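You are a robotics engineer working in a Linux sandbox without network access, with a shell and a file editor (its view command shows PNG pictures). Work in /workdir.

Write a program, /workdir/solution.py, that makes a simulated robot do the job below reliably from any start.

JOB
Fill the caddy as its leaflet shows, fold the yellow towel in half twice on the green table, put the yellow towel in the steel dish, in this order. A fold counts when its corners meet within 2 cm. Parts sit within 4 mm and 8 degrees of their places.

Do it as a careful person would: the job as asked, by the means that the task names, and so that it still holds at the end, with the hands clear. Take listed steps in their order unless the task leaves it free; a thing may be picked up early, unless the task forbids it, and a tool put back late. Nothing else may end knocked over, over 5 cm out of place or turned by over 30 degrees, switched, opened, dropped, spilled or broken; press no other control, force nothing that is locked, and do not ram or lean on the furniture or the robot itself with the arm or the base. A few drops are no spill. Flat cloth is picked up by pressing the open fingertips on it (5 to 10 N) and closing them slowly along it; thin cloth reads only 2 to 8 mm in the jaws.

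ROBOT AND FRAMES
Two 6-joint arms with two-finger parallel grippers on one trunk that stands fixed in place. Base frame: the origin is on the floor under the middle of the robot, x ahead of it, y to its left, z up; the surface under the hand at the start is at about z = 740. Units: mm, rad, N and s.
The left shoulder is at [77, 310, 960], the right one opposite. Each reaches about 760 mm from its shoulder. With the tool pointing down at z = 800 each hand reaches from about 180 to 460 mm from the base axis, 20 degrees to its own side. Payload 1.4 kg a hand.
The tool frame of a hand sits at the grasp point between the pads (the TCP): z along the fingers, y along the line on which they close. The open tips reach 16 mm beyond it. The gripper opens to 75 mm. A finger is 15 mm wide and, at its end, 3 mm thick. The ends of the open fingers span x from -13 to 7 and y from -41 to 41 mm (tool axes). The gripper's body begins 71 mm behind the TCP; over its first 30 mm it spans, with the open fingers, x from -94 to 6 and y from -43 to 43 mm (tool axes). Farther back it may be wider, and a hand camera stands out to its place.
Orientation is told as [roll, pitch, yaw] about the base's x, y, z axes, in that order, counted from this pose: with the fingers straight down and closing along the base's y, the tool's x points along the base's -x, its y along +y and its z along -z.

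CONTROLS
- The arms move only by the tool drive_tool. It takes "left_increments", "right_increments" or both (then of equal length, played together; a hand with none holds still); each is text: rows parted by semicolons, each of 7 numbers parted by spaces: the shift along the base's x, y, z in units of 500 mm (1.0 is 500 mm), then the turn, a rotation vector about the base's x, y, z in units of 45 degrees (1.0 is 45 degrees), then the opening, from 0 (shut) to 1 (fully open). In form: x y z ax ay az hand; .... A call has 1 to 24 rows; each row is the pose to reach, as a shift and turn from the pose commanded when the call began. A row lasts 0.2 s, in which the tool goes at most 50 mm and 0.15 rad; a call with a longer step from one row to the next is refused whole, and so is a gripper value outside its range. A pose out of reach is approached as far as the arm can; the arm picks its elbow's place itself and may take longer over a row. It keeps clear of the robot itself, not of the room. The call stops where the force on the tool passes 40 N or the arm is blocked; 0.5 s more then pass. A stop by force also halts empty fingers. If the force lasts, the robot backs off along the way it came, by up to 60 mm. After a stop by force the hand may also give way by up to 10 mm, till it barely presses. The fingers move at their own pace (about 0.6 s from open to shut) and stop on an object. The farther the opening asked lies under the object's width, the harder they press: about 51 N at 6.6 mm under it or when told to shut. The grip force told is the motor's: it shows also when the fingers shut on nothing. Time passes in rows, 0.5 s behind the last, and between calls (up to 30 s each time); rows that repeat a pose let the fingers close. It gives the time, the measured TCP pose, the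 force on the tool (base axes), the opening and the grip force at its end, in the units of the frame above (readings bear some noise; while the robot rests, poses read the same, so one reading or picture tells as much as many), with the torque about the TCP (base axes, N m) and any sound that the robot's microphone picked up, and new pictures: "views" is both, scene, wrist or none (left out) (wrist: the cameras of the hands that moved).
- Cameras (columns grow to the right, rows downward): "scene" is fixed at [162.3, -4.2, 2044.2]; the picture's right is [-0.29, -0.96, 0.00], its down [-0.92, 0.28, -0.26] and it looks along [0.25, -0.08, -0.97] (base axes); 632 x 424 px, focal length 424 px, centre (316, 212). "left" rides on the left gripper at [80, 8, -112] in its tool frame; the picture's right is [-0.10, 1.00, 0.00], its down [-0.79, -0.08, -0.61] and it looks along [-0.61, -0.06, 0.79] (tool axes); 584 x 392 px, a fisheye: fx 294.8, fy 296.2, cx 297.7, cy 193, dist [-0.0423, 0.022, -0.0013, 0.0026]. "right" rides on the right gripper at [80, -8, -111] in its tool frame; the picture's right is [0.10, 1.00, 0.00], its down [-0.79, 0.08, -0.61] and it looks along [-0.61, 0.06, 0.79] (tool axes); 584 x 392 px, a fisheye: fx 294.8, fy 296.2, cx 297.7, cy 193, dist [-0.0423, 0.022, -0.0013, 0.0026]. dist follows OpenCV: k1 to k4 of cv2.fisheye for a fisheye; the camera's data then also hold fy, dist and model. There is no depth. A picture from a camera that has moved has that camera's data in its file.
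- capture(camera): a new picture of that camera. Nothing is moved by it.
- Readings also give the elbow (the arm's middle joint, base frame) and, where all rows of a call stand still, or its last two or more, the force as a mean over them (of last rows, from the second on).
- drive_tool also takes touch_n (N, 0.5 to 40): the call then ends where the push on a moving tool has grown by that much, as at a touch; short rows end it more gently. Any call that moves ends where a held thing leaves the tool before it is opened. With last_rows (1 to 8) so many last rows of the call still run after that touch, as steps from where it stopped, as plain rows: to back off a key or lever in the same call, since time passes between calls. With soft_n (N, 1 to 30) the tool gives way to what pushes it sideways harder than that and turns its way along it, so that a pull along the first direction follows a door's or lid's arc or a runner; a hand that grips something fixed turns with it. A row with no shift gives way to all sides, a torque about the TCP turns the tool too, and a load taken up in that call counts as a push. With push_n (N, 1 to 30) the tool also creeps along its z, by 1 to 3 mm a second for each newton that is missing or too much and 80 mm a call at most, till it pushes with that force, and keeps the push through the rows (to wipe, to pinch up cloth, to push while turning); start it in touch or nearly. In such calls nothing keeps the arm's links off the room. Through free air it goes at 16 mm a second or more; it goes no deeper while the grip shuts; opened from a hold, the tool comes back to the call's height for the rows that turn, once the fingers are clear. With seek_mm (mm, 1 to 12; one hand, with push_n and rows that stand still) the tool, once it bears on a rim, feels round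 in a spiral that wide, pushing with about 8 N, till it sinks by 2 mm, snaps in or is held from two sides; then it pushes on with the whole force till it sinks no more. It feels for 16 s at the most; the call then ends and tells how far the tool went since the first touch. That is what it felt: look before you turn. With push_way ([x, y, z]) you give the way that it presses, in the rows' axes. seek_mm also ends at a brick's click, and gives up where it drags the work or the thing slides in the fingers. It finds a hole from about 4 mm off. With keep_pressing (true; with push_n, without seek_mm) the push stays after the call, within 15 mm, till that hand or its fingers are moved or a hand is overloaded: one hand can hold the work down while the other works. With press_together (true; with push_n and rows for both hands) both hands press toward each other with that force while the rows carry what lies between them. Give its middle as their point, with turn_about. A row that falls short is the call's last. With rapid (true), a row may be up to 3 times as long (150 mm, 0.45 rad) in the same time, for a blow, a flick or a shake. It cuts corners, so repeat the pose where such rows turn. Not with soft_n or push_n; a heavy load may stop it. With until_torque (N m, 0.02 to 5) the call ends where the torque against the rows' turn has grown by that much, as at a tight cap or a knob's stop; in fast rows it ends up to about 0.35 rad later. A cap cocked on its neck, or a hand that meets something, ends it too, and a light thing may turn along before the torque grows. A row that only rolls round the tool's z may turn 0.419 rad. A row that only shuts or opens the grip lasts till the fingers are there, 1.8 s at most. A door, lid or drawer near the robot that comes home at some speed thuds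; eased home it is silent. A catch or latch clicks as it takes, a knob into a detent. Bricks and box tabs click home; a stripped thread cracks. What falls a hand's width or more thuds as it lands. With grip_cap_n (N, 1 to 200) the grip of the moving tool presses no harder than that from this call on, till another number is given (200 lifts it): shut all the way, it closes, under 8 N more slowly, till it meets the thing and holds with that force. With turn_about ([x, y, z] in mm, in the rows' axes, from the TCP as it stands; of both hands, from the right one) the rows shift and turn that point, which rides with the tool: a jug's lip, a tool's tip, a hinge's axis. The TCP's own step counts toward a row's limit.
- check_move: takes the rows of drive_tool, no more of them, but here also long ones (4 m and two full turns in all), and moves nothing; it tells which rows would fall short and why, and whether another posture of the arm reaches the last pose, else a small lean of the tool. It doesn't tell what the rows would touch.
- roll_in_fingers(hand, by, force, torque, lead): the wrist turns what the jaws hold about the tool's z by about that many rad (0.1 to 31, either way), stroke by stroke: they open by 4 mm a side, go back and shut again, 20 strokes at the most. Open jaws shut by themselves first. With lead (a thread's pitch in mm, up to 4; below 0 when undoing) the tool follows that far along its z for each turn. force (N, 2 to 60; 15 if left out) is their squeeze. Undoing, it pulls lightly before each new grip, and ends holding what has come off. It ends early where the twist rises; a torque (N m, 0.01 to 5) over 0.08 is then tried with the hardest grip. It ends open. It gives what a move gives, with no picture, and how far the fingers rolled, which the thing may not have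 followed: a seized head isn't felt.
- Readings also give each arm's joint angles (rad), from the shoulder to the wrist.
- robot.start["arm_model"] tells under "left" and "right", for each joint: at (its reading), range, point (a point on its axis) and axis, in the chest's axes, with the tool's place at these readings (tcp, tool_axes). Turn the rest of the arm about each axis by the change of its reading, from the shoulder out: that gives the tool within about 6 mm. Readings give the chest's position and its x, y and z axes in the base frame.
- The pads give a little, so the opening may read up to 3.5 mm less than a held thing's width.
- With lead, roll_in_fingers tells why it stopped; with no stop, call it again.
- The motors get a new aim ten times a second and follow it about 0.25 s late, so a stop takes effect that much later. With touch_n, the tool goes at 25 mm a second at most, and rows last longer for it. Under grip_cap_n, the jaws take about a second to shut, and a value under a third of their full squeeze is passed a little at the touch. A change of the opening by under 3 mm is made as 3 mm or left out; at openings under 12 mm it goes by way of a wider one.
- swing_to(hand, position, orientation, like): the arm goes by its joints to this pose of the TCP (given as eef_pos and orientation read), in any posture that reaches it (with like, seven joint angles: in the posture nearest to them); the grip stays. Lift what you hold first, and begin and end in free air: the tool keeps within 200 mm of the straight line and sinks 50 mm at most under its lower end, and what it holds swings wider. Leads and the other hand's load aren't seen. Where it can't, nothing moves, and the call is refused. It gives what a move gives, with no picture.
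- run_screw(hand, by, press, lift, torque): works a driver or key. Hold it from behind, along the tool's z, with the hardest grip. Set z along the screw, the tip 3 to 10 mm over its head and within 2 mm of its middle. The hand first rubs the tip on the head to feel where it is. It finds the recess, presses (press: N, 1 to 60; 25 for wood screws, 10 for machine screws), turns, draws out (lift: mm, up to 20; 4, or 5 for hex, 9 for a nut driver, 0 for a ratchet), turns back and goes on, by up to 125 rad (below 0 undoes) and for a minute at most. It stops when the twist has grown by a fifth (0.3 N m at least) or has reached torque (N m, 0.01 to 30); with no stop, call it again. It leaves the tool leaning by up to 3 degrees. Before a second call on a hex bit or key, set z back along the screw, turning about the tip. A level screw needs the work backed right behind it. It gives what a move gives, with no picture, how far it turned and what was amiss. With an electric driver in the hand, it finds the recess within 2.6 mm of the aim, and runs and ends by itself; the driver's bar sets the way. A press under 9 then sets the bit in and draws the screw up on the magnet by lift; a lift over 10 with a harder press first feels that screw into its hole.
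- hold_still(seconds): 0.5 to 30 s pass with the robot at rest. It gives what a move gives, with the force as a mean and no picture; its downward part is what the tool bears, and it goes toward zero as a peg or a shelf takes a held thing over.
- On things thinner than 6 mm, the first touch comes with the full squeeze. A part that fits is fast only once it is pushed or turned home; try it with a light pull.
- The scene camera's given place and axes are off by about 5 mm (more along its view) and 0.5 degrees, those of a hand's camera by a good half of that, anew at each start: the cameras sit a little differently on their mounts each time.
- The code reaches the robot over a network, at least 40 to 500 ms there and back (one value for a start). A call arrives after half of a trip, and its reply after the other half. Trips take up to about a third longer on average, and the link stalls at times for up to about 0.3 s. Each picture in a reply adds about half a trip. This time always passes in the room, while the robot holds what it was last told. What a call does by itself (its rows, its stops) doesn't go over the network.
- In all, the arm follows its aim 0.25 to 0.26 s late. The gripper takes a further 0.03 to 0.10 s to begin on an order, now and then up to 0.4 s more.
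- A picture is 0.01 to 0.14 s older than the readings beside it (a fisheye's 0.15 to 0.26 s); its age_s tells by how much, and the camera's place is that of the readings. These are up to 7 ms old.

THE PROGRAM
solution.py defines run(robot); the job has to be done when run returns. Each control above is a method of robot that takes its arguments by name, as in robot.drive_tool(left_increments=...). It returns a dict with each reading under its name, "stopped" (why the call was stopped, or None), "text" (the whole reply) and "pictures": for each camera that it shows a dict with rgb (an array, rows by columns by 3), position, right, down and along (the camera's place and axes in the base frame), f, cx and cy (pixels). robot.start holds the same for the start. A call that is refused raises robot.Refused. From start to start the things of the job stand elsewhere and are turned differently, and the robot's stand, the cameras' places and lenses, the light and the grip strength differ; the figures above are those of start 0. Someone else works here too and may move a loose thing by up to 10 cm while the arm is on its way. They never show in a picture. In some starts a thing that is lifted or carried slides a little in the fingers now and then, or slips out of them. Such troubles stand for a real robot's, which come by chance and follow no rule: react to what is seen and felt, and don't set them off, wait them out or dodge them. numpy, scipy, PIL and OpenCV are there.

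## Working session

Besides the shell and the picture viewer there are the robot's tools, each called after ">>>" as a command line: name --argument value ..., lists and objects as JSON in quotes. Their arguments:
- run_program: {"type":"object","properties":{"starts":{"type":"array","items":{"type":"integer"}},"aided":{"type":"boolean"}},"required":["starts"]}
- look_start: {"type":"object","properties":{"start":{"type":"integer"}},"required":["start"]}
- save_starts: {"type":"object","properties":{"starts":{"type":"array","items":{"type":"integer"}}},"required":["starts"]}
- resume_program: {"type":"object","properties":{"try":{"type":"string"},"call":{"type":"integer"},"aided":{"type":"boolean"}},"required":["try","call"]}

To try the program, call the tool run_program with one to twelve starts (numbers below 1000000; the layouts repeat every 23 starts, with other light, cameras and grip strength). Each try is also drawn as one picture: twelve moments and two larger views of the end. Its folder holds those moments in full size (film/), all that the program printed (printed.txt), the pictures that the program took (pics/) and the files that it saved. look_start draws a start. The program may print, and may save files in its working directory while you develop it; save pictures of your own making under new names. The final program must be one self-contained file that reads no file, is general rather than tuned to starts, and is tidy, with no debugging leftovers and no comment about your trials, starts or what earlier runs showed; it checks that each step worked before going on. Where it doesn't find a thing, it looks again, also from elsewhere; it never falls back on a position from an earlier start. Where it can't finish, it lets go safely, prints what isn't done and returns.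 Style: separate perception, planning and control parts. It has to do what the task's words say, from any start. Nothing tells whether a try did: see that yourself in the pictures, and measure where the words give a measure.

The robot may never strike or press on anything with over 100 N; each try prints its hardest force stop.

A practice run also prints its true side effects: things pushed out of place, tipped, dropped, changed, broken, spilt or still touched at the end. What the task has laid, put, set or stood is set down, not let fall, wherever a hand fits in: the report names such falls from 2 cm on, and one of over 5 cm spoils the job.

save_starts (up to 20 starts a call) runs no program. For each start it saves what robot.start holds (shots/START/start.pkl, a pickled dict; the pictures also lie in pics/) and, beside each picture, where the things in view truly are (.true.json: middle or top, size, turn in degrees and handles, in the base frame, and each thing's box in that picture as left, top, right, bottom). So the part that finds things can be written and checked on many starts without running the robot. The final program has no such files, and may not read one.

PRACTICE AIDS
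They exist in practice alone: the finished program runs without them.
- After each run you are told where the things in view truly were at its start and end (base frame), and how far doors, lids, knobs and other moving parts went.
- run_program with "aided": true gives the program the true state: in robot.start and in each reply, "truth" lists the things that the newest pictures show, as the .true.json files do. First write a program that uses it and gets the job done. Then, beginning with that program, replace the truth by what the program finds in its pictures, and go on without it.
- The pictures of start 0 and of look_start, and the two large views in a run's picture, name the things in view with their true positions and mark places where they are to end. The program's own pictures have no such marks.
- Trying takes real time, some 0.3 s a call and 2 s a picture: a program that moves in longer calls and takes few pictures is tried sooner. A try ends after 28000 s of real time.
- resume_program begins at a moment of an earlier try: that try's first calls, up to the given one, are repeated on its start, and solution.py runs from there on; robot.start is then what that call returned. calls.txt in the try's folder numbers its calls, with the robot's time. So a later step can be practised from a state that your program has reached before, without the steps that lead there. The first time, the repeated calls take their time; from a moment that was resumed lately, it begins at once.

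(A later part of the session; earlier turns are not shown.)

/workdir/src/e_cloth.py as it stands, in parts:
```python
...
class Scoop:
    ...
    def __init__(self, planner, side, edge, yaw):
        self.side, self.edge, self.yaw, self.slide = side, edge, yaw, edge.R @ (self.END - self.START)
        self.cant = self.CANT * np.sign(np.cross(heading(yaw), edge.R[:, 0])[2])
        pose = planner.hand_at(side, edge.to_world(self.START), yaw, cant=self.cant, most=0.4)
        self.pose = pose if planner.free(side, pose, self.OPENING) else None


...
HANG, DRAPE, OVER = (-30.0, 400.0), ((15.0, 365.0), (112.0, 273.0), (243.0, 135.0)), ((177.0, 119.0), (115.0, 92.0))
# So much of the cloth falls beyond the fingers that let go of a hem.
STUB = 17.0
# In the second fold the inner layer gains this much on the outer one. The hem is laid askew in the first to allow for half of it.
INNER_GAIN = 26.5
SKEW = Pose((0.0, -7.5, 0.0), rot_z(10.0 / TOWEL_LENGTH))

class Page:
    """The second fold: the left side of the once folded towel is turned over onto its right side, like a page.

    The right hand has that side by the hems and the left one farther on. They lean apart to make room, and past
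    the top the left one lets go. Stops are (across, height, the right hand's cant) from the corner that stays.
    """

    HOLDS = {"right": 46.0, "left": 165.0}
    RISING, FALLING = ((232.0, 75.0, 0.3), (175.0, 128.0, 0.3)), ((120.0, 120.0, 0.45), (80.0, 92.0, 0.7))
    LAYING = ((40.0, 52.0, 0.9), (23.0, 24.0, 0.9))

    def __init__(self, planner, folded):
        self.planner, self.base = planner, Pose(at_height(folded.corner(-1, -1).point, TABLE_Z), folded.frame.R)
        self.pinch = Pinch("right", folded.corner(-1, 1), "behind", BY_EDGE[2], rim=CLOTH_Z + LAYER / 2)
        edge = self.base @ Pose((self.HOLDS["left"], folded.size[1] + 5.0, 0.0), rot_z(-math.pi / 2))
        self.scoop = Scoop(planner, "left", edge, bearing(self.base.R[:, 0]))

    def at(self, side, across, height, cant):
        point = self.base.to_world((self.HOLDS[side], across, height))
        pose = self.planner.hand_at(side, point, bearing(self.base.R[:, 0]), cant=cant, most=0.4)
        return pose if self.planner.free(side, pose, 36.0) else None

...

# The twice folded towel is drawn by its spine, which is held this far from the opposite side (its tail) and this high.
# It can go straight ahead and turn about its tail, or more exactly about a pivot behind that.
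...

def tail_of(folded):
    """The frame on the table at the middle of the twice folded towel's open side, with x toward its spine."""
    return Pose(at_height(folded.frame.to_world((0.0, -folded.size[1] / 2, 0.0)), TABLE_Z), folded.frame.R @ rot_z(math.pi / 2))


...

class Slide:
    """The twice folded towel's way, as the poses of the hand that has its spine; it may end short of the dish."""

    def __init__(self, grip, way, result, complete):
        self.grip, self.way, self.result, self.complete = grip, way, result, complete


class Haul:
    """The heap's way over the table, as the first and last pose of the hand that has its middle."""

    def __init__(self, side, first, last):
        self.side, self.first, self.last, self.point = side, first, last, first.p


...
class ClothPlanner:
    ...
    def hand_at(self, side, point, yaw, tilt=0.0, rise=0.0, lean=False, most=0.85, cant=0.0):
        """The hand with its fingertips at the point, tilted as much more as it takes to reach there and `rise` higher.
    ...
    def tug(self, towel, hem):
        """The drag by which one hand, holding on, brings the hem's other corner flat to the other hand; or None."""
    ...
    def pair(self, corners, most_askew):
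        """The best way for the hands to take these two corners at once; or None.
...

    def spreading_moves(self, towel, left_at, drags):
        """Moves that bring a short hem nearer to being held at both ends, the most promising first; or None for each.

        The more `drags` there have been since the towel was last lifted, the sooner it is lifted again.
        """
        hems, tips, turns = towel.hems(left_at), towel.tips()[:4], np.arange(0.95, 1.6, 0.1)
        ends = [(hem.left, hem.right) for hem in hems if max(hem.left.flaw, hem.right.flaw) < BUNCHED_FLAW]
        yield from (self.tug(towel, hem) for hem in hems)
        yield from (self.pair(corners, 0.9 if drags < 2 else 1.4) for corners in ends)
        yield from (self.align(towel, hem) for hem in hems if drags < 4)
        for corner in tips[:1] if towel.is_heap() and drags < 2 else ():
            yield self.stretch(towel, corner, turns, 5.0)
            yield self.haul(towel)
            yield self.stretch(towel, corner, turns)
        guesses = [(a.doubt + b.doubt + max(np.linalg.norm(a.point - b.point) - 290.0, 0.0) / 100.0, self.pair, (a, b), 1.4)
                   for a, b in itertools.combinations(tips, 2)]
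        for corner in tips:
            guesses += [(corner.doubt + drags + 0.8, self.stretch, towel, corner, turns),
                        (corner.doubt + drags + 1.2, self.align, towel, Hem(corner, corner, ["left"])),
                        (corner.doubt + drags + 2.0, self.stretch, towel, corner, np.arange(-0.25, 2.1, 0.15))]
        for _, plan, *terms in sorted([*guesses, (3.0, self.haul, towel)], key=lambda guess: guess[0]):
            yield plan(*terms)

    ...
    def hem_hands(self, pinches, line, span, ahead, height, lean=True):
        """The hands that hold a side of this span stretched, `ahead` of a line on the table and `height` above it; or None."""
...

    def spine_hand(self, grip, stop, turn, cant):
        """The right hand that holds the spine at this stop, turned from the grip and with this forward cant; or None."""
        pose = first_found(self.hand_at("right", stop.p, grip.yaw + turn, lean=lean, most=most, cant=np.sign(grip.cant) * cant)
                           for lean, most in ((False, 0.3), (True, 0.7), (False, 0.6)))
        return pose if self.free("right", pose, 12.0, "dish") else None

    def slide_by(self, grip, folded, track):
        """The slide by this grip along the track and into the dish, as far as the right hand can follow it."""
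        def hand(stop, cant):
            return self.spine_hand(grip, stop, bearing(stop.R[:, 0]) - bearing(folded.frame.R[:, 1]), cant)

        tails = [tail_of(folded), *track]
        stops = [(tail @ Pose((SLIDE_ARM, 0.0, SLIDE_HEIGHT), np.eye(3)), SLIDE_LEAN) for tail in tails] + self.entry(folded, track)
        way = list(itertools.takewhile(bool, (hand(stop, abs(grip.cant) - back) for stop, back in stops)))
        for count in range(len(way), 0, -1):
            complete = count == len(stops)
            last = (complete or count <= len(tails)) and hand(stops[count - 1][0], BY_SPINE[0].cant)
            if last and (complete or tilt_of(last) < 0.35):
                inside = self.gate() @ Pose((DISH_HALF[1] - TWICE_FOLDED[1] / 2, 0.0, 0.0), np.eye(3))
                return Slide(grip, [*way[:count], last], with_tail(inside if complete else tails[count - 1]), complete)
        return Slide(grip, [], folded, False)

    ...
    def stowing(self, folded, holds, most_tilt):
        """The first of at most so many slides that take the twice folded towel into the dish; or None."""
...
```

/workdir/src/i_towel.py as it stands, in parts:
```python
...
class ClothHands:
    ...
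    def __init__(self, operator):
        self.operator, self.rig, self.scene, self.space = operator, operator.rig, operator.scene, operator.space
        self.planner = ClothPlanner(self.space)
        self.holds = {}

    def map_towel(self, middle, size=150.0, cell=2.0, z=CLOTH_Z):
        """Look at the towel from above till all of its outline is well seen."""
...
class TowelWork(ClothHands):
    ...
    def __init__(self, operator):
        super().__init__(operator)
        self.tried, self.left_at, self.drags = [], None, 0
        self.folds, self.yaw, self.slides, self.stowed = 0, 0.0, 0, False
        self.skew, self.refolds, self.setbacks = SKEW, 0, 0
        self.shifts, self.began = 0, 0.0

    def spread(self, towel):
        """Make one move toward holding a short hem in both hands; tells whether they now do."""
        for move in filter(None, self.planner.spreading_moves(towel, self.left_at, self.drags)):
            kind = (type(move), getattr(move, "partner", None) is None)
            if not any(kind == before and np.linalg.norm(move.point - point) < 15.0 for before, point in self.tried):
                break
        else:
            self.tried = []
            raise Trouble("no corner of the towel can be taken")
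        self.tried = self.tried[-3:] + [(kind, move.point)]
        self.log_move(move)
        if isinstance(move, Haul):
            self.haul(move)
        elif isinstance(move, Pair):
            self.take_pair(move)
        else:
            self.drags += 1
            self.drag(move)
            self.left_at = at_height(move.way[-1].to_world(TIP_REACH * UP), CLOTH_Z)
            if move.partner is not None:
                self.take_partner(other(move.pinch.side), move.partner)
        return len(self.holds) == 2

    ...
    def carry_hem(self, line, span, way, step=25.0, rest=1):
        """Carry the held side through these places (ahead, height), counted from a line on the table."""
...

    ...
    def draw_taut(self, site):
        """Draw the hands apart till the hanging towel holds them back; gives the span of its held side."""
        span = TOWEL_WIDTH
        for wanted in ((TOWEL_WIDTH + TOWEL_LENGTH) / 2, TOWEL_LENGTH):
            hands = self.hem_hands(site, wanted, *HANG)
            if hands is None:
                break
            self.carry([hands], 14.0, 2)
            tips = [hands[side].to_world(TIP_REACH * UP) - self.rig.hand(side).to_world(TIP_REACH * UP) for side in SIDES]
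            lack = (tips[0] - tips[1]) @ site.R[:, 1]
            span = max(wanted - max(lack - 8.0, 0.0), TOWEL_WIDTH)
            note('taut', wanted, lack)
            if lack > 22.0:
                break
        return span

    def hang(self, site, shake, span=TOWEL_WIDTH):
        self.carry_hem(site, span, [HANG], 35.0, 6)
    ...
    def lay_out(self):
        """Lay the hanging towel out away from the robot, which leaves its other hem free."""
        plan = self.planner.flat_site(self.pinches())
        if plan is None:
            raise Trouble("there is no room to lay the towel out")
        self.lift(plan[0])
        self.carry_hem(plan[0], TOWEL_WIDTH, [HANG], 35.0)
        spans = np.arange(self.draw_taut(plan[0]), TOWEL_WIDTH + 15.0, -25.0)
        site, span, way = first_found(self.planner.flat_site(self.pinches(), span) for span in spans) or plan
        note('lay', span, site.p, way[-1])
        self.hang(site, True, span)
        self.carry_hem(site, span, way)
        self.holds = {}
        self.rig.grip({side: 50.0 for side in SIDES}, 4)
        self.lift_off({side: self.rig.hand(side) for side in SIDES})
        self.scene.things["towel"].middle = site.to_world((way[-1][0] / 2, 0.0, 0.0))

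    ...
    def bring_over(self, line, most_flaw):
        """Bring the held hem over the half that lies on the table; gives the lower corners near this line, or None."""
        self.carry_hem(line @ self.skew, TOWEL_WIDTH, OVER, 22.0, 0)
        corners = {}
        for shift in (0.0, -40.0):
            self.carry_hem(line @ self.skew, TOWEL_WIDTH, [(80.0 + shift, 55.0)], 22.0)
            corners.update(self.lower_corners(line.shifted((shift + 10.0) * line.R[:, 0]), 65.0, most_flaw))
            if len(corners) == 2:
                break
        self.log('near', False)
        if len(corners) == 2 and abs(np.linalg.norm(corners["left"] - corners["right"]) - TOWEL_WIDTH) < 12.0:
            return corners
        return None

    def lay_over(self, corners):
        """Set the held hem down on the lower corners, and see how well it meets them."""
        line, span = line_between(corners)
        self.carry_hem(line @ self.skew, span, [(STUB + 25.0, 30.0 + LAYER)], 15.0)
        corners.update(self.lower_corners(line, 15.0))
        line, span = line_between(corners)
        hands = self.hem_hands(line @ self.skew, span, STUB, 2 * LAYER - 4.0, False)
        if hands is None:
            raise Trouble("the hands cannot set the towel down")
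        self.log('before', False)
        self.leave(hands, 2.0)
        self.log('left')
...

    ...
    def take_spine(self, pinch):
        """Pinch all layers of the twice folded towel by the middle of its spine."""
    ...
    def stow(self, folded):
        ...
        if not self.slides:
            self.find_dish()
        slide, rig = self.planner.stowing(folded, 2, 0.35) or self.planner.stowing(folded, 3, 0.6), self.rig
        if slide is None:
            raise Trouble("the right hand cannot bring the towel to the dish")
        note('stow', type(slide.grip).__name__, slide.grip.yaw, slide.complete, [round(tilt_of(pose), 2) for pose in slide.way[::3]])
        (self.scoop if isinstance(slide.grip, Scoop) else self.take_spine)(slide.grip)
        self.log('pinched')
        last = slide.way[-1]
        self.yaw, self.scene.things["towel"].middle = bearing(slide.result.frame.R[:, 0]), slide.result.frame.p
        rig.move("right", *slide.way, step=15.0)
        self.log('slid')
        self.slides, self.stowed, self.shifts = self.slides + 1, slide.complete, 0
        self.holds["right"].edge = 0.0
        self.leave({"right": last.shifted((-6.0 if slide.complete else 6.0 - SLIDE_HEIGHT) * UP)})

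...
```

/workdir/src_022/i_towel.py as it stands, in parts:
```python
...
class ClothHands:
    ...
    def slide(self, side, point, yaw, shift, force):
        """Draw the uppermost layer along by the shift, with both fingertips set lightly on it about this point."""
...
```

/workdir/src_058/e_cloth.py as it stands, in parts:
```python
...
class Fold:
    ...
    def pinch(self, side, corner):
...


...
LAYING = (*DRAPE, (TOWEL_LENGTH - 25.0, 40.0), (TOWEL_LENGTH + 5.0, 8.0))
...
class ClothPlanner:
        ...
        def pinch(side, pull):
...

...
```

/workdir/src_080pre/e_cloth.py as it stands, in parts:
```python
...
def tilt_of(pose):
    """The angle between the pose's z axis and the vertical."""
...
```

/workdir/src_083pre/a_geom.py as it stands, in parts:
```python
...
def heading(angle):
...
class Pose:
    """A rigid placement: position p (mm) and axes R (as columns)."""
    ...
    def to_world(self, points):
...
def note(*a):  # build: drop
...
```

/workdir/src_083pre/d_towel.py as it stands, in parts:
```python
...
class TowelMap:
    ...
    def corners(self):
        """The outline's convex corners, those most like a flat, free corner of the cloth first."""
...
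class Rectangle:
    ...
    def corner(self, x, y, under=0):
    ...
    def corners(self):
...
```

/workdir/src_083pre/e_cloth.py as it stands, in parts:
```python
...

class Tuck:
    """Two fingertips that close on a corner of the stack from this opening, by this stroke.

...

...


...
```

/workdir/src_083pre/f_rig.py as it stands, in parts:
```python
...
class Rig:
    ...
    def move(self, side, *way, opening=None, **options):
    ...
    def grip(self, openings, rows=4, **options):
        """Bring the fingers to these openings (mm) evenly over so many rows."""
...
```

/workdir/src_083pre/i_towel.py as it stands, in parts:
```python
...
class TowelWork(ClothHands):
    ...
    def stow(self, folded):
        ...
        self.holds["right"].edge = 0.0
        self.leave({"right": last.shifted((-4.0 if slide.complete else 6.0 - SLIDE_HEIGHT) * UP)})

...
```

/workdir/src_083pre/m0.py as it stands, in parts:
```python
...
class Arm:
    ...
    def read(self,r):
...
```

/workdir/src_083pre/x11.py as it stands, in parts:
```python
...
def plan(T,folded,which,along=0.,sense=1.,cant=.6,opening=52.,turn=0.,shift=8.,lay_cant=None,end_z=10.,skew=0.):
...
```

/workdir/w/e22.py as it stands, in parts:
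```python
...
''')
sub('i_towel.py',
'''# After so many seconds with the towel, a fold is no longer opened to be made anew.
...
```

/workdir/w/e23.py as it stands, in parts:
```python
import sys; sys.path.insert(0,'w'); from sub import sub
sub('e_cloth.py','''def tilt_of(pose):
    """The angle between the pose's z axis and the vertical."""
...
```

```bash
cd /workdir
python - <<'E'
import re,sys
sys.path.insert(0,'w'); from sub import sub
old=open('src_083pre/e_cloth.py').read(); new=open('src/e_cloth.py').read()
def part(t,a,b): i=t.index(a); return t[i:t.index(b,i)] if b else t[i:]
new=new.replace(part(new,'# The twice folded towel is drawn by its spine','def tail_of'),part(old,'# The twice folded towel is drawn by its spine','def tail_of'))
new=new.replace(part(new,'class Slide:','class Haul'),part(old,'class Slide:','class Tuck'))
new=new.replace(part(new,'    def spine_hand',None),part(old,'    def slide_by',None))
open('src/e_cloth.py','w').write(new)
sub('e_cloth.py','''        self.side, self.edge, self.yaw, self.slide = side, edge, yaw, edge.R @ (self.END - self.START)
        self.cant = self.CANT * np.sign(np.cross(heading(yaw), edge.R[:, 0])[2])
        pose = planner.hand_at(side, edge.to_world(self.START), yaw, cant=self.cant, most=0.4)
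''','''        self.side, self.edge, self.slide = side, edge, edge.R @ (self.END - self.START)
        cant = self.CANT * np.sign(np.cross(heading(yaw), edge.R[:, 0])[2])
        pose = planner.hand_at(side, edge.to_world(self.START), yaw, cant=cant, most=0.4)
''',
'''# So much of the cloth falls beyond the fingers that let go of a hem.
STUB = 17.0
''','''# So much of the cloth falls beyond the fingers that let go of a hem, and so much slides in between the hands that take one.
STUB, HEM_SLACK = 17.0, 10.0
''',
'SKEW = Pose((0.0, -7.5, 0.0)','SKEW = Pose((0.0, -12.5, 0.0)',
'''    LAYING = ((40.0, 52.0, 0.9), (23.0, 24.0, 0.9))
''','''    LAYING = ((45.0, 52.0, 0.9), (28.0, 24.0, 0.9))
    # The page is laid this much farther from the hems, since it creeps toward them on its way into the dish.
    CREEP = 4.0
''',
'''point = self.base.to_world((self.HOLDS[side], across, height))''','''point = self.base.to_world((self.HOLDS[side] + self.CREEP * (1.0 - across / TOWEL_WIDTH), across, height))''',
'''    def spreading_moves(self, towel, left_at, drags):
        """Moves that bring a short hem nearer to being held at both ends, the most promising first; or None for each.

        The more `drags` there have been since the towel was last lifted, the sooner it is lifted again.
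        """
''','''    def spreading_moves(self, towel, left_at, drags, diagonal):
        """Moves that bring a short hem nearer to being held at both ends, the most promising first; or None for each.

        The more `drags` there have been since the towel was last lifted, the sooner it is lifted again.
        If the ends of a `diagonal` are known, a hem leads from one of them to one of the other corners.
        """
        def crosswise(*corners):
            ends = [any(np.linalg.norm((corner.point - end)[:2]) < 75.0 for end in diagonal) for corner in corners]
            return bool(diagonal) and ends[0] == ends[1]

''',
'''        yield from (self.tug(towel, hem) for hem in hems)
        yield from (self.pair(corners, 0.9 if drags < 2 else 1.4) for corners in ends)
''','''        yield from (self.tug(towel, hem) for hem in hems)
        yield from (self.pair(corners, 0.9 if drags < 2 else 1.4) for corners in ends if not crosswise(*corners))
''',
'''                   for a, b in itertools.combinations(tips, 2)]''','''                   for a, b in itertools.combinations(tips, 2) if not crosswise(a, b)]''')
sub('i_towel.py','''        slide, rig = self.planner.stowing(folded, 2, 0.35) or self.planner.stowing(folded, 3, 0.6), self.rig
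''','''        slide = self.planner.stowing(folded) or self.planner.stowing(folded, 3)
''',
'''        note('stow', type(slide.grip).__name__, slide.grip.yaw, slide.complete, [round(tilt_of(pose), 2) for pose in slide.way[::3]])
        (self.scoop if isinstance(slide.grip, Scoop) else self.take_spine)(slide.grip)
''','''        note('stow', slide.pinch.sense, round(slide.pinch.toe, 2), slide.complete)
        self.take_spine(slide.pinch)
''',
'''        rig.move("right", *slide.way, step=15.0)
''','''        self.rig.move("right", *slide.way, step=15.0)
''',
'(-6.0 if slide.complete','(-4.0 if slide.complete',
'self.tried, self.left_at, self.drags = [], None, 0','self.tried, self.left_at, self.drags, self.diagonal = [], None, 0, []',
'self.planner.spreading_moves(towel, self.left_at, self.drags))','self.planner.spreading_moves(towel, self.left_at, self.drags, self.diagonal))',
'''        self.tried = self.tried[-3:] + [(kind, move.point)]
''','''        self.tried, self.diagonal = self.tried[-3:] + [(kind, move.point)], []
''',
'''            self.tried = []
            raise''','''            self.tried, self.diagonal = [], []
            raise''',
'''gives the span of its held side."""
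        span = TOWEL_WIDTH
''','''gives the span of its held side, and whether that is slack."""
        span, lack = TOWEL_WIDTH, math.inf
''',
'''                break
        return span
''','''                break
        return span, span == TOWEL_LENGTH and lack < 8.0
''',
'''        spans = np.arange(self.draw_taut(plan[0]), TOWEL_WIDTH + 15.0, -25.0)
''','''        widest, slack = self.draw_taut(plan[0])
        spans = np.arange(widest, TOWEL_WIDTH + 15.0, -25.0)
''',
'''        self.holds = {}
        self.rig.grip({side: 50.0 for side in SIDES}, 4)
''','''        self.holds, self.diagonal = {}, [self.rig.hand(side).p for side in SIDES if slack]
        self.rig.grip({side: 50.0 for side in SIDES}, 4)
''',
'self.carry_hem(line @ self.skew, TOWEL_WIDTH, OVER, 22.0, 0)','self.carry_hem(line @ self.skew, TOWEL_WIDTH + HEM_SLACK, OVER, 22.0, 0)',
'self.carry_hem(line @ self.skew, TOWEL_WIDTH, [(80.0','self.carry_hem(line @ self.skew, TOWEL_WIDTH + HEM_SLACK, [(80.0',
'self.carry_hem(line @ self.skew, span, [(STUB','self.carry_hem(line @ self.skew, span + HEM_SLACK, [(STUB',
'self.hem_hands(line @ self.skew, span, STUB','self.hem_hands(line @ self.skew, span + HEM_SLACK, STUB')
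E
grep -n "ONCE_FOLDED =\|TWICE_FOLDED =\|ONCE_FOLDED," src/*.py | head -3; grep -h -B2 -A3 "taut 385" runs/082_*/dbg.txt runs/076_*/dbg.txt | grep -E "taut 385" | awk '{print $4}' | sort -n | tr '\n' ' '; cat src/h_caddy.py
```

```text
src/d_towel.py:8:ONCE_FOLDED, TWICE_FOLDED = np.array([200.0, 283.0]), np.array([202.0, 150.0])
src/i_towel.py:438:        if not folded.fits(ONCE_FOLDED, 11.0 + leeway):
src/i_towel.py:614:        elif self.folds and folded.fits(ONCE_FOLDED, 70.0) and self.setbacks < 5:
-1.65 -0.96 2.33 2.37 2.52 2.79 3.07 3.84 4.51 4.92 5.12 5.21 5.61 5.89 16.15 20.68 60.08 from g_moves import *  # build: drop

# ======================================================================================
# Control: filling the caddy
# ======================================================================================
HOVER = 12.0


def rocked(hand, pivot, heights, angles):
    """Poses that lift the hand by these heights while it rocks round a point by these angles.

    The rocking keeps every joint sliding, so that friction does not hold the hand off its line.
    """
    about = Pose(pivot, np.eye(3))
    return [Pose(pivot + height * UP, rot(angle * heading(1.3 * k))) @ about.inverse() @ hand
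            for k, (height, angle) in enumerate(zip(heights, angles))]


class CaddyWork:
    """Puts the parts into the caddy one by one, watching each from the pick to its seat."""

    def __init__(self, operator):
        self.operator, self.rig, self.scene, self.space = operator, operator.rig, operator.scene, operator.space
        self.planner = TransferPlanner(self.space)

    def foot(self, side):
        return (self.rig.hand(side) @ self.operator.loads[side].grip).p

    def holds(self, side, name):
        return abs(self.rig.arms[side].width - grip_width(name) + 2.0) < (9.0 if name == "brush" else 5.0)

    def locate(self, name, surveys):
        """Look for a part that is not where it was: round its last place first, then all over the table."""
        scene, last = self.scene, self.scene.things.get(name)
        if last is not None:
            points = last.pose.p + Grid((-90.0, -90.0), (90.0, 90.0), 90.0).points(0.0).reshape(-1, 3)
            views = []
            for side in sorted(SIDES, key=lambda side: np.linalg.norm(self.rig.kinematics[side].base - last.pose.p)):
                try:
                    self.operator.park(other(side))
                    views.append(self.operator.view(side, points, (260.0, 330.0)))
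                except Trouble:
                    continue
                if scene.find_part(name, views, scene.free_feet(views, last.pose.p, 170.0)):
                    return
        for _ in range(surveys):
            self.operator.survey()
            if name not in scene.lost:
                return

    def pick(self, side, name, stop):
        rig, scene, planned = self.rig, self.scene, self.scene.things[name]
        self.operator.park(other(side))
        self.operator.go(side, stop.above, stop.opening)
        view = self.operator.look(side)
        part, share = fit_part([view], scene.things[name], planned.play(4.0, 1.0, 0.005), scene.hidden(name, "towel"))
        note('sight', name, share, part.pose.p, planned.pose.p, view.shows_caddy)
        if share < 0.4:
            scene.lost.add(name)
            raise Trouble(f"the {name} is not where it was")
        scene.things[name] = part
        above, goal = (view.slack @ part.pose @ planned.pose.inverse() @ pose for pose in (stop.above, stop.pose))
        if np.linalg.norm(part.pose.p - planned.pose.p) > 8.0 or scene.lost or self.space.clearance(
                side, view.slack.inverse() @ goal, stop.opening, ignore=(name, "towel", "bowl", "arm")) < 0.5:
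            raise Trouble(f"things have been moved near the {name}")
        if np.linalg.norm((above.p - rig.hand(side).p)[:2]) > 3.0:
            rig.move(side, above)
        steps = straight(above, goal, 14.0)
        rig.play(side, steps[:-1] + rocked(goal, goal.p, np.linspace(4.0, 0.0, 7), np.linspace(0.03, 0.0, 7)))
        miss = goal.twist_to(rig.hand(side))[:3]
        if np.linalg.norm(miss) > 5.0:
            scene.lost.add(name)
            raise Trouble(f"the fingers have not got round the {name}")
        rig.drive({}, {side: [grip_width(name) + 3.0, grip_width(name) - 3.0, 0.0, 0.0]})
        note('gripped', name, rig.arms[side].width, miss)
        if not self.holds(side, name):
            rig.grip({side: stop.opening}, 2)
            scene.lost.add(name)
            raise Trouble(f"the fingers have missed the {name}")
        scene.handled.add(name)
        grip = rig.hand(side).inverse() @ view.slack @ scene.things.pop(name).pose
        self.operator.loads[side] = Load(name, grip.shifted((0.0, -grip.to_world(GRIPS[name][1] * UP)[1], 0.0)))
        self.measure_grip(side, self.operator.look(side), 0.3)
        if part.is_lying:
            self.operator.rise(side, 60.0)

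    def measure_grip(self, side, view, slide=0.6):
        """Measure how the part sits in the fingers, in which it may have slid."""
        load = self.operator.loads[side]
        part = load.solid(view.tool)
        lever = np.eye(6)
        lever[:3, 3:] = -skew(part.pose.p - view.tool.to_world((0.0, 0.0, 8.0)))
        axes = np.kron(np.eye(2), np.column_stack([np.cross(view.tool.R[:, 1], UP), view.tool.R[:, 1], UP]))
        fits = []
        for scale, handicap in ((1.0, 0.0), (3.0, 0.06), (8.0, 0.1)):
            spread = np.diag(np.square([1.2 * scale, 0.8, slide * scale, 0.008, 0.018 * scale, 1e-4]))
            fitted, share = fit_part([view], part, lever @ axes @ spread @ axes.T @ lever.T, hidden_by([]),
                                     (3.0 * scale, 1.5 * scale + 2.0, 3.0, 2.0))
            note('  grip', scale, share, axes.T @ part.pose.twist_to(fitted.pose) * [1, 1, 1, 57, 57, 57], view.shows_caddy)
            fits.append((share - handicap, fitted))
            if share > 0.8 and scale == 1.0:
                break
        share, fitted = max(fits, key=lambda fit: fit[0])
        if share > 0.3:
            load.grip = view.tool.inverse() @ fitted.pose

    def upright(self, side, foot):
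        """The hand's pose, turned as it is now, that holds its part upright with the foot at this point."""
        grip = self.operator.loads[side].grip
        part = self.rig.hand(side) @ grip
        return Pose(foot, rot(np.cross(part.R[:, 2], UP)) @ part.R) @ grip.inverse()

    def check_load(self, side):
        """Make sure that the part is still in the fingers."""
        load = self.operator.loads[side]
        if not self.holds(side, load.name):
            self.scene.things[load.name] = Solid.standing(load.shape, self.foot(side))
            self.scene.lost.add(load.name)
            self.operator.loads[side] = None
            raise Trouble(f"the {load.name} has slipped out of the fingers")

    def enter(self, side, name, mouth, depth, offset):
        """Lower the part by sight through the mouth of its seat and `depth` farther; tells whether it went in."""
        rig = self.rig
        view = self.operator.look(side, expect_caddy=True)
        self.check_load(side)
        self.measure_grip(side, view)
        middle = view.slack.to_world(at_height(self.scene.seat(name).p, mouth)) + offset
        note('hover', name, self.foot(side) - middle, view.shows_caddy)
        if view.shows_caddy is False:
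            self.scene.lost.add("caddy")
        if view.shows_caddy is False or np.linalg.norm((self.foot(side) - middle)[:2]) > 14.0:
            raise Trouble(f"the {name} is not over its seat")
        goal = self.upright(side, middle)
        heights = [HOVER - 2.0, 7.0, *np.linspace(5.0, -3.0, 14), -4.5, -6.0, -min(depth, 7.0) - 1.0]
        rig.play(side, rocked(goal, middle, heights, [0.02, *np.linspace(0.045, 0.0, 16), 0.0, 0.0]))
        self.scene.calibration.loosen_caddy(1.0)
        sunk = middle[2] - self.foot(side)[2]
        note('enter', name, self.foot(side) - middle, rig.arms[side].force)
        if depth > 7.0 and sunk > 3.0:
            heights = np.linspace(-8.0, -depth - (name != "soap"), 4 + int(depth / 8))
            rig.play(side, rocked(goal, middle, [*heights, heights[-1]], np.linspace(0.02, 0.0, len(heights) + 1)))
            sunk = middle[2] - self.foot(side)[2]
            note('down', name, self.foot(side) - middle, rig.arms[side].force)
        if sunk > depth - (2.5 if depth < 7.0 else 5.0):
            return True
        rig.play(side, rocked(goal, middle, np.linspace(-sunk, HOVER, 7), np.linspace(0.02, 0.0, 7)))
        return False

    def release(self, side, stop, place):
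        """Open the fingers with the arm at ease, go up, and see that the part is at its place."""
        rig, scene, name = self.rig, self.scene, self.operator.loads[side].name
        hand = rig.hand(side)
        rig.play(side, [hand] * 3, [stop.opening])
        if stop.shortfall:
            # The soap has left the fingers; narrowed, they cannot take the bowl along from within.
            rig.grip({side: stop.opening - 12.0}, 2)
        self.operator.loads[side] = None
        scene.things[name] = Solid(SHAPES[name], place)
        above = hand.shifted(stop.above.p - stop.pose.p)
        rig.play(side, straight(hand, above, 12.0) + [above])
        return self.operator.look(side)

    def check_seat(self, name, view, again=True):
        """Whether the view shows the part in its seat; if not, the scene takes it as loose."""
        scene, seated = self.scene, Solid(SHAPES[name], self.scene.seat(name))
        if name == "soap" and scene.shows_soap_in_bowl(view):
            return True
        hidden = scene.hidden(name, "towel", *(("bowl",) if name == "lid" else ()))
        tight = fit_part([view], seated, seated.play(1.0, 1.0, 0.02), hidden, (4.0, 2.5, 2.0))
        loose = fit_part([view], seated, seated.play(5.0, 8.0, 0.1), hidden, (16.0, 8.0, 4.0, 2.5, 2.0))
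        part, share = loose if loose[1] > tight[1] + 0.15 else tight
        miss = np.subtract(*(solid.pose.to_world(solid.shape.height / 2 * UP) for solid in (part, seated)))
        note('seated', name, tight[1], loose[1], miss, tilt_of(part.pose) * 57, view.shows_caddy)
        if share > 0.35 and math.hypot(*miss[:2], max(miss[2], 0.0)) < 3.5 and tilt_of(part.pose) < 0.1:
            return True
        if again:
            points = seated.pose.to_world([(x, y, 20.0) for x in (-50.0, 50.0) for y in (-50.0, 50.0)])
            return self.check_seat(name, self.operator.view(view.side, points, (220.0, 270.0), expect_caddy=True), False)
        del scene.seated[name]
        scene.things[name] = part
        if share <= 0.35:
            scene.lost.add(name)
        return False

    def put(self, side, name):
        scene, load = self.scene, self.operator.loads[side]
        stop = self.planner.place(side, name, load.grip)
        if stop is None:
            self.set_down(side, name)
            raise Trouble(f"the {name} has to be taken anew")
        seat = scene.seat(name).p[2] + stop.shortfall
        mouth = CADDY_TOP if SEATS[name][0] == name else scene.seat("bowl").p[2] + SHAPES["bowl"].height
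        lift = 25.0 if self.foot(side)[2] < CADDY_TOP + 5.0 else 0.0
        note('place', name, stop.shortfall, stop.opening, stop.merit)
        try:
            self.operator.go(side, stop.pose.shifted((mouth + HOVER - seat) * UP), lift=lift)
        finally:
            self.check_load(side)
        offsets = [np.zeros(3)] * 2 + [1.8 * heading(k * math.pi / 2) for k in (0, 2, 1, 3)]
        if not any(self.enter(side, name, mouth, mouth - seat, offset) for offset in offsets):
            self.set_down(side, name)
            raise Trouble(f"the {name} does not go into its seat")
        scene.seated[name] = seat_in_caddy(name)
        if not self.check_seat(name, self.release(side, stop, scene.seat(name))):
            raise Trouble(f"the {name} does not sit in its seat")

    def set_down(self, side, name):
        """Stand the part on a free spot of the table."""
        load = self.operator.loads[side]
        stop = self.planner.set_down(side, name, load.grip)
        if stop is None:
            raise Trouble(f"there is no place for the {name}")
        self.operator.go(side, stop.pose.shifted(HOVER * UP), lift=20.0 if self.foot(side)[2] < CADDY_TOP else 0.0)
        self.check_load(side)
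        view = self.operator.look(side)
        self.measure_grip(side, view)
        spot = view.slack.to_world((stop.pose @ load.grip).p)
        spot[2] = view.slack.to_world(at_height(spot, TABLE_Z))[2]
        goal = self.upright(side, spot)
        self.rig.play(side, rocked(goal, spot, np.linspace(HOVER - 3.0, -2.0, 8), np.linspace(0.02, 0.0, 8)))
        self.release(side, stop, Pose(at_height(self.foot(side), TABLE_Z), np.eye(3)))

    def pull_caddy(self, side, hand, shift):
        """Take the empty caddy by the wall at its end and slide it along the table."""
        rig, calibration = self.rig, self.scene.calibration
        planned = calibration.caddy
        self.operator.park(other(side))
        self.operator.go(side, hand.shifted(30.0 * UP), 42.0)
        view = self.operator.look(side, expect_caddy=True)
        hand = view.slack @ calibration.caddy @ planned.inverse() @ hand
        if np.linalg.norm((hand.p - rig.hand(side).p)[:2]) > 12.0:
            raise Trouble("the caddy has been moved")
        rig.play(side, rocked(hand, hand.p, np.linspace(26.0, 0.0, 9), np.linspace(0.03, 0.0, 9)))
        rig.grip({side: 0.0}, 4)
        start = rig.hand(side).p
        note('pull', shift, rig.arms[side].width, hand.twist_to(rig.hand(side))[:3])
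        if 14.0 < rig.arms[side].width < 27.0:
            rig.move(side, hand.shifted(shift + 1.5 * UP), step=6.0, rest=2)
            calibration.state[calibration.CADDY][:2] += (rig.hand(side).p - start)[:2]
        calibration.loosen_caddy(6.0)
        rig.play(side, [rig.hand(side)] * 3, [42.0])
        self.operator.rise(side, 50.0)
        self.operator.look(side, expect_caddy=True)
        note('pulled', calibration.state[calibration.CADDY])

    def make_room(self):
        """Slide the caddy out from under the robot's plate, if its holes lie too near that."""
        for _ in range(3):
            pull = self.planner.caddy_pull()
            if pull is None:
                return
            try:
                self.pull_caddy(*pull)
            except Trouble as trouble:
                print(f"Trying again: {trouble}.")

    def push_caddy(self, side, first, last):
        """Slide the filled caddy along the table with the open fingers, and find it at its new place."""
        rig, calibration = self.rig, self.scene.calibration
        planned = calibration.caddy
        self.operator.park(other(side))
        self.operator.go(side, first.shifted(50.0 * UP), PUSH_OPENING, ignore=("towel",))
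        view = self.operator.look(side, expect_caddy=True)
        note('push', side, first.p, last.p, view.shows_caddy, calibration.caddy.p - planned.p)
        if np.linalg.norm(calibration.caddy.p - planned.p) > 8.0:
            raise Trouble("the caddy has been moved")
        rig.move(side, first, step=15.0)
        way = unit(last.p - first.p)
        rig.move(side, first.shifted(16.0 * way), step=6.0, rest=0)
        rig.move(side, last, step=11.0)
        rig.settle({side: last}, 4.0, 2)
        hand = rig.hand(side)
        moved = hand @ first.shifted(12.0 * way).inverse() @ planned
        calibration.state[calibration.CADDY] = (*moved.p[:2], bearing(moved.R[:, 0]))
        calibration.loosen_caddy(8.0)
        self.scene.follow_caddy()
        back = hand.shifted(-14.0 * way)
        rig.move(side, back, back.shifted(50.0 * UP), step=12.0)
        self.scene.lost.add("caddy")
        self.find_lost()
        note('pushed', moved.p, calibration.state[calibration.CADDY])

    def slide_to(self, y):
        """Slide the filled caddy sideways till its middle is at this y; tells whether it got there."""
        for _ in range(5):
            if abs(self.scene.calibration.caddy.p[1] - y) < 15.0:
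                return True
            push = self.planner.caddy_push(y)
            if push is None:
                break
            try:
                self.push_caddy(*push)
            except Trouble as trouble:
                print(f"Trying again: {trouble}.")
        return False

    def find_lost(self, wanted=None):
        """Look for the things that have gone from their places, and for the wanted part hardest."""
        if "caddy" in self.scene.lost:
            self.scene.lost.discard("caddy")
            side = next((side for side in SIDES if self.operator.loads[side]), "left")
            points = self.scene.calibration.caddy.to_world([(x, y, 0.0) for x in (-130, 0, 130) for y in (-80, 80)])
            self.operator.park(other(side))
            self.operator.view(side, points, (300.0, 350.0), expect_caddy=True)
        if any(self.operator.loads.values()):
            return
        if wanted is not None and wanted not in self.scene.things:
            self.scene.lost.add(wanted)
        for name in sorted(self.scene.lost):
            if name in self.scene.lost:
                self.locate(name, 2 if name == wanted else 1)
        missing, self.scene.lost = self.scene.lost, set()
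        if wanted in missing:
            raise Trouble(f"the {wanted} cannot be found")

    def install(self, name):
        """Bring the part into its seat."""
        failed = []
        for _ in range(7):
            side = next((side for side in SIDES if self.operator.loads[side]), None)
            try:
                self.find_lost(name)
                if side is None:
                    transfer = self.planner.transfer(name, failed)
                    if transfer is None:
                        self.scene.lost.add(name)
                        raise Trouble(f"no hand can take the {name}")
                    side = transfer.side
                    note('==', name, side, round(math.degrees(math.acos(-transfer.pick.pose.R[2, 2]))), self.rig.reply['t'])
                    self.pick(side, name, transfer.pick)
                self.put(side, name)
                return
            except Trouble as trouble:
                note('TROUBLE', trouble)
                print(f"Trying again: {trouble}.")
                if side is not None:
                    failed.append(side)
                    self.operator.rise(side, 40.0)
        raise Trouble(f"the {name} does not get into the caddy")

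    def fill(self):
        self.make_room()
        for name in SEATS:
            self.install(name)
```

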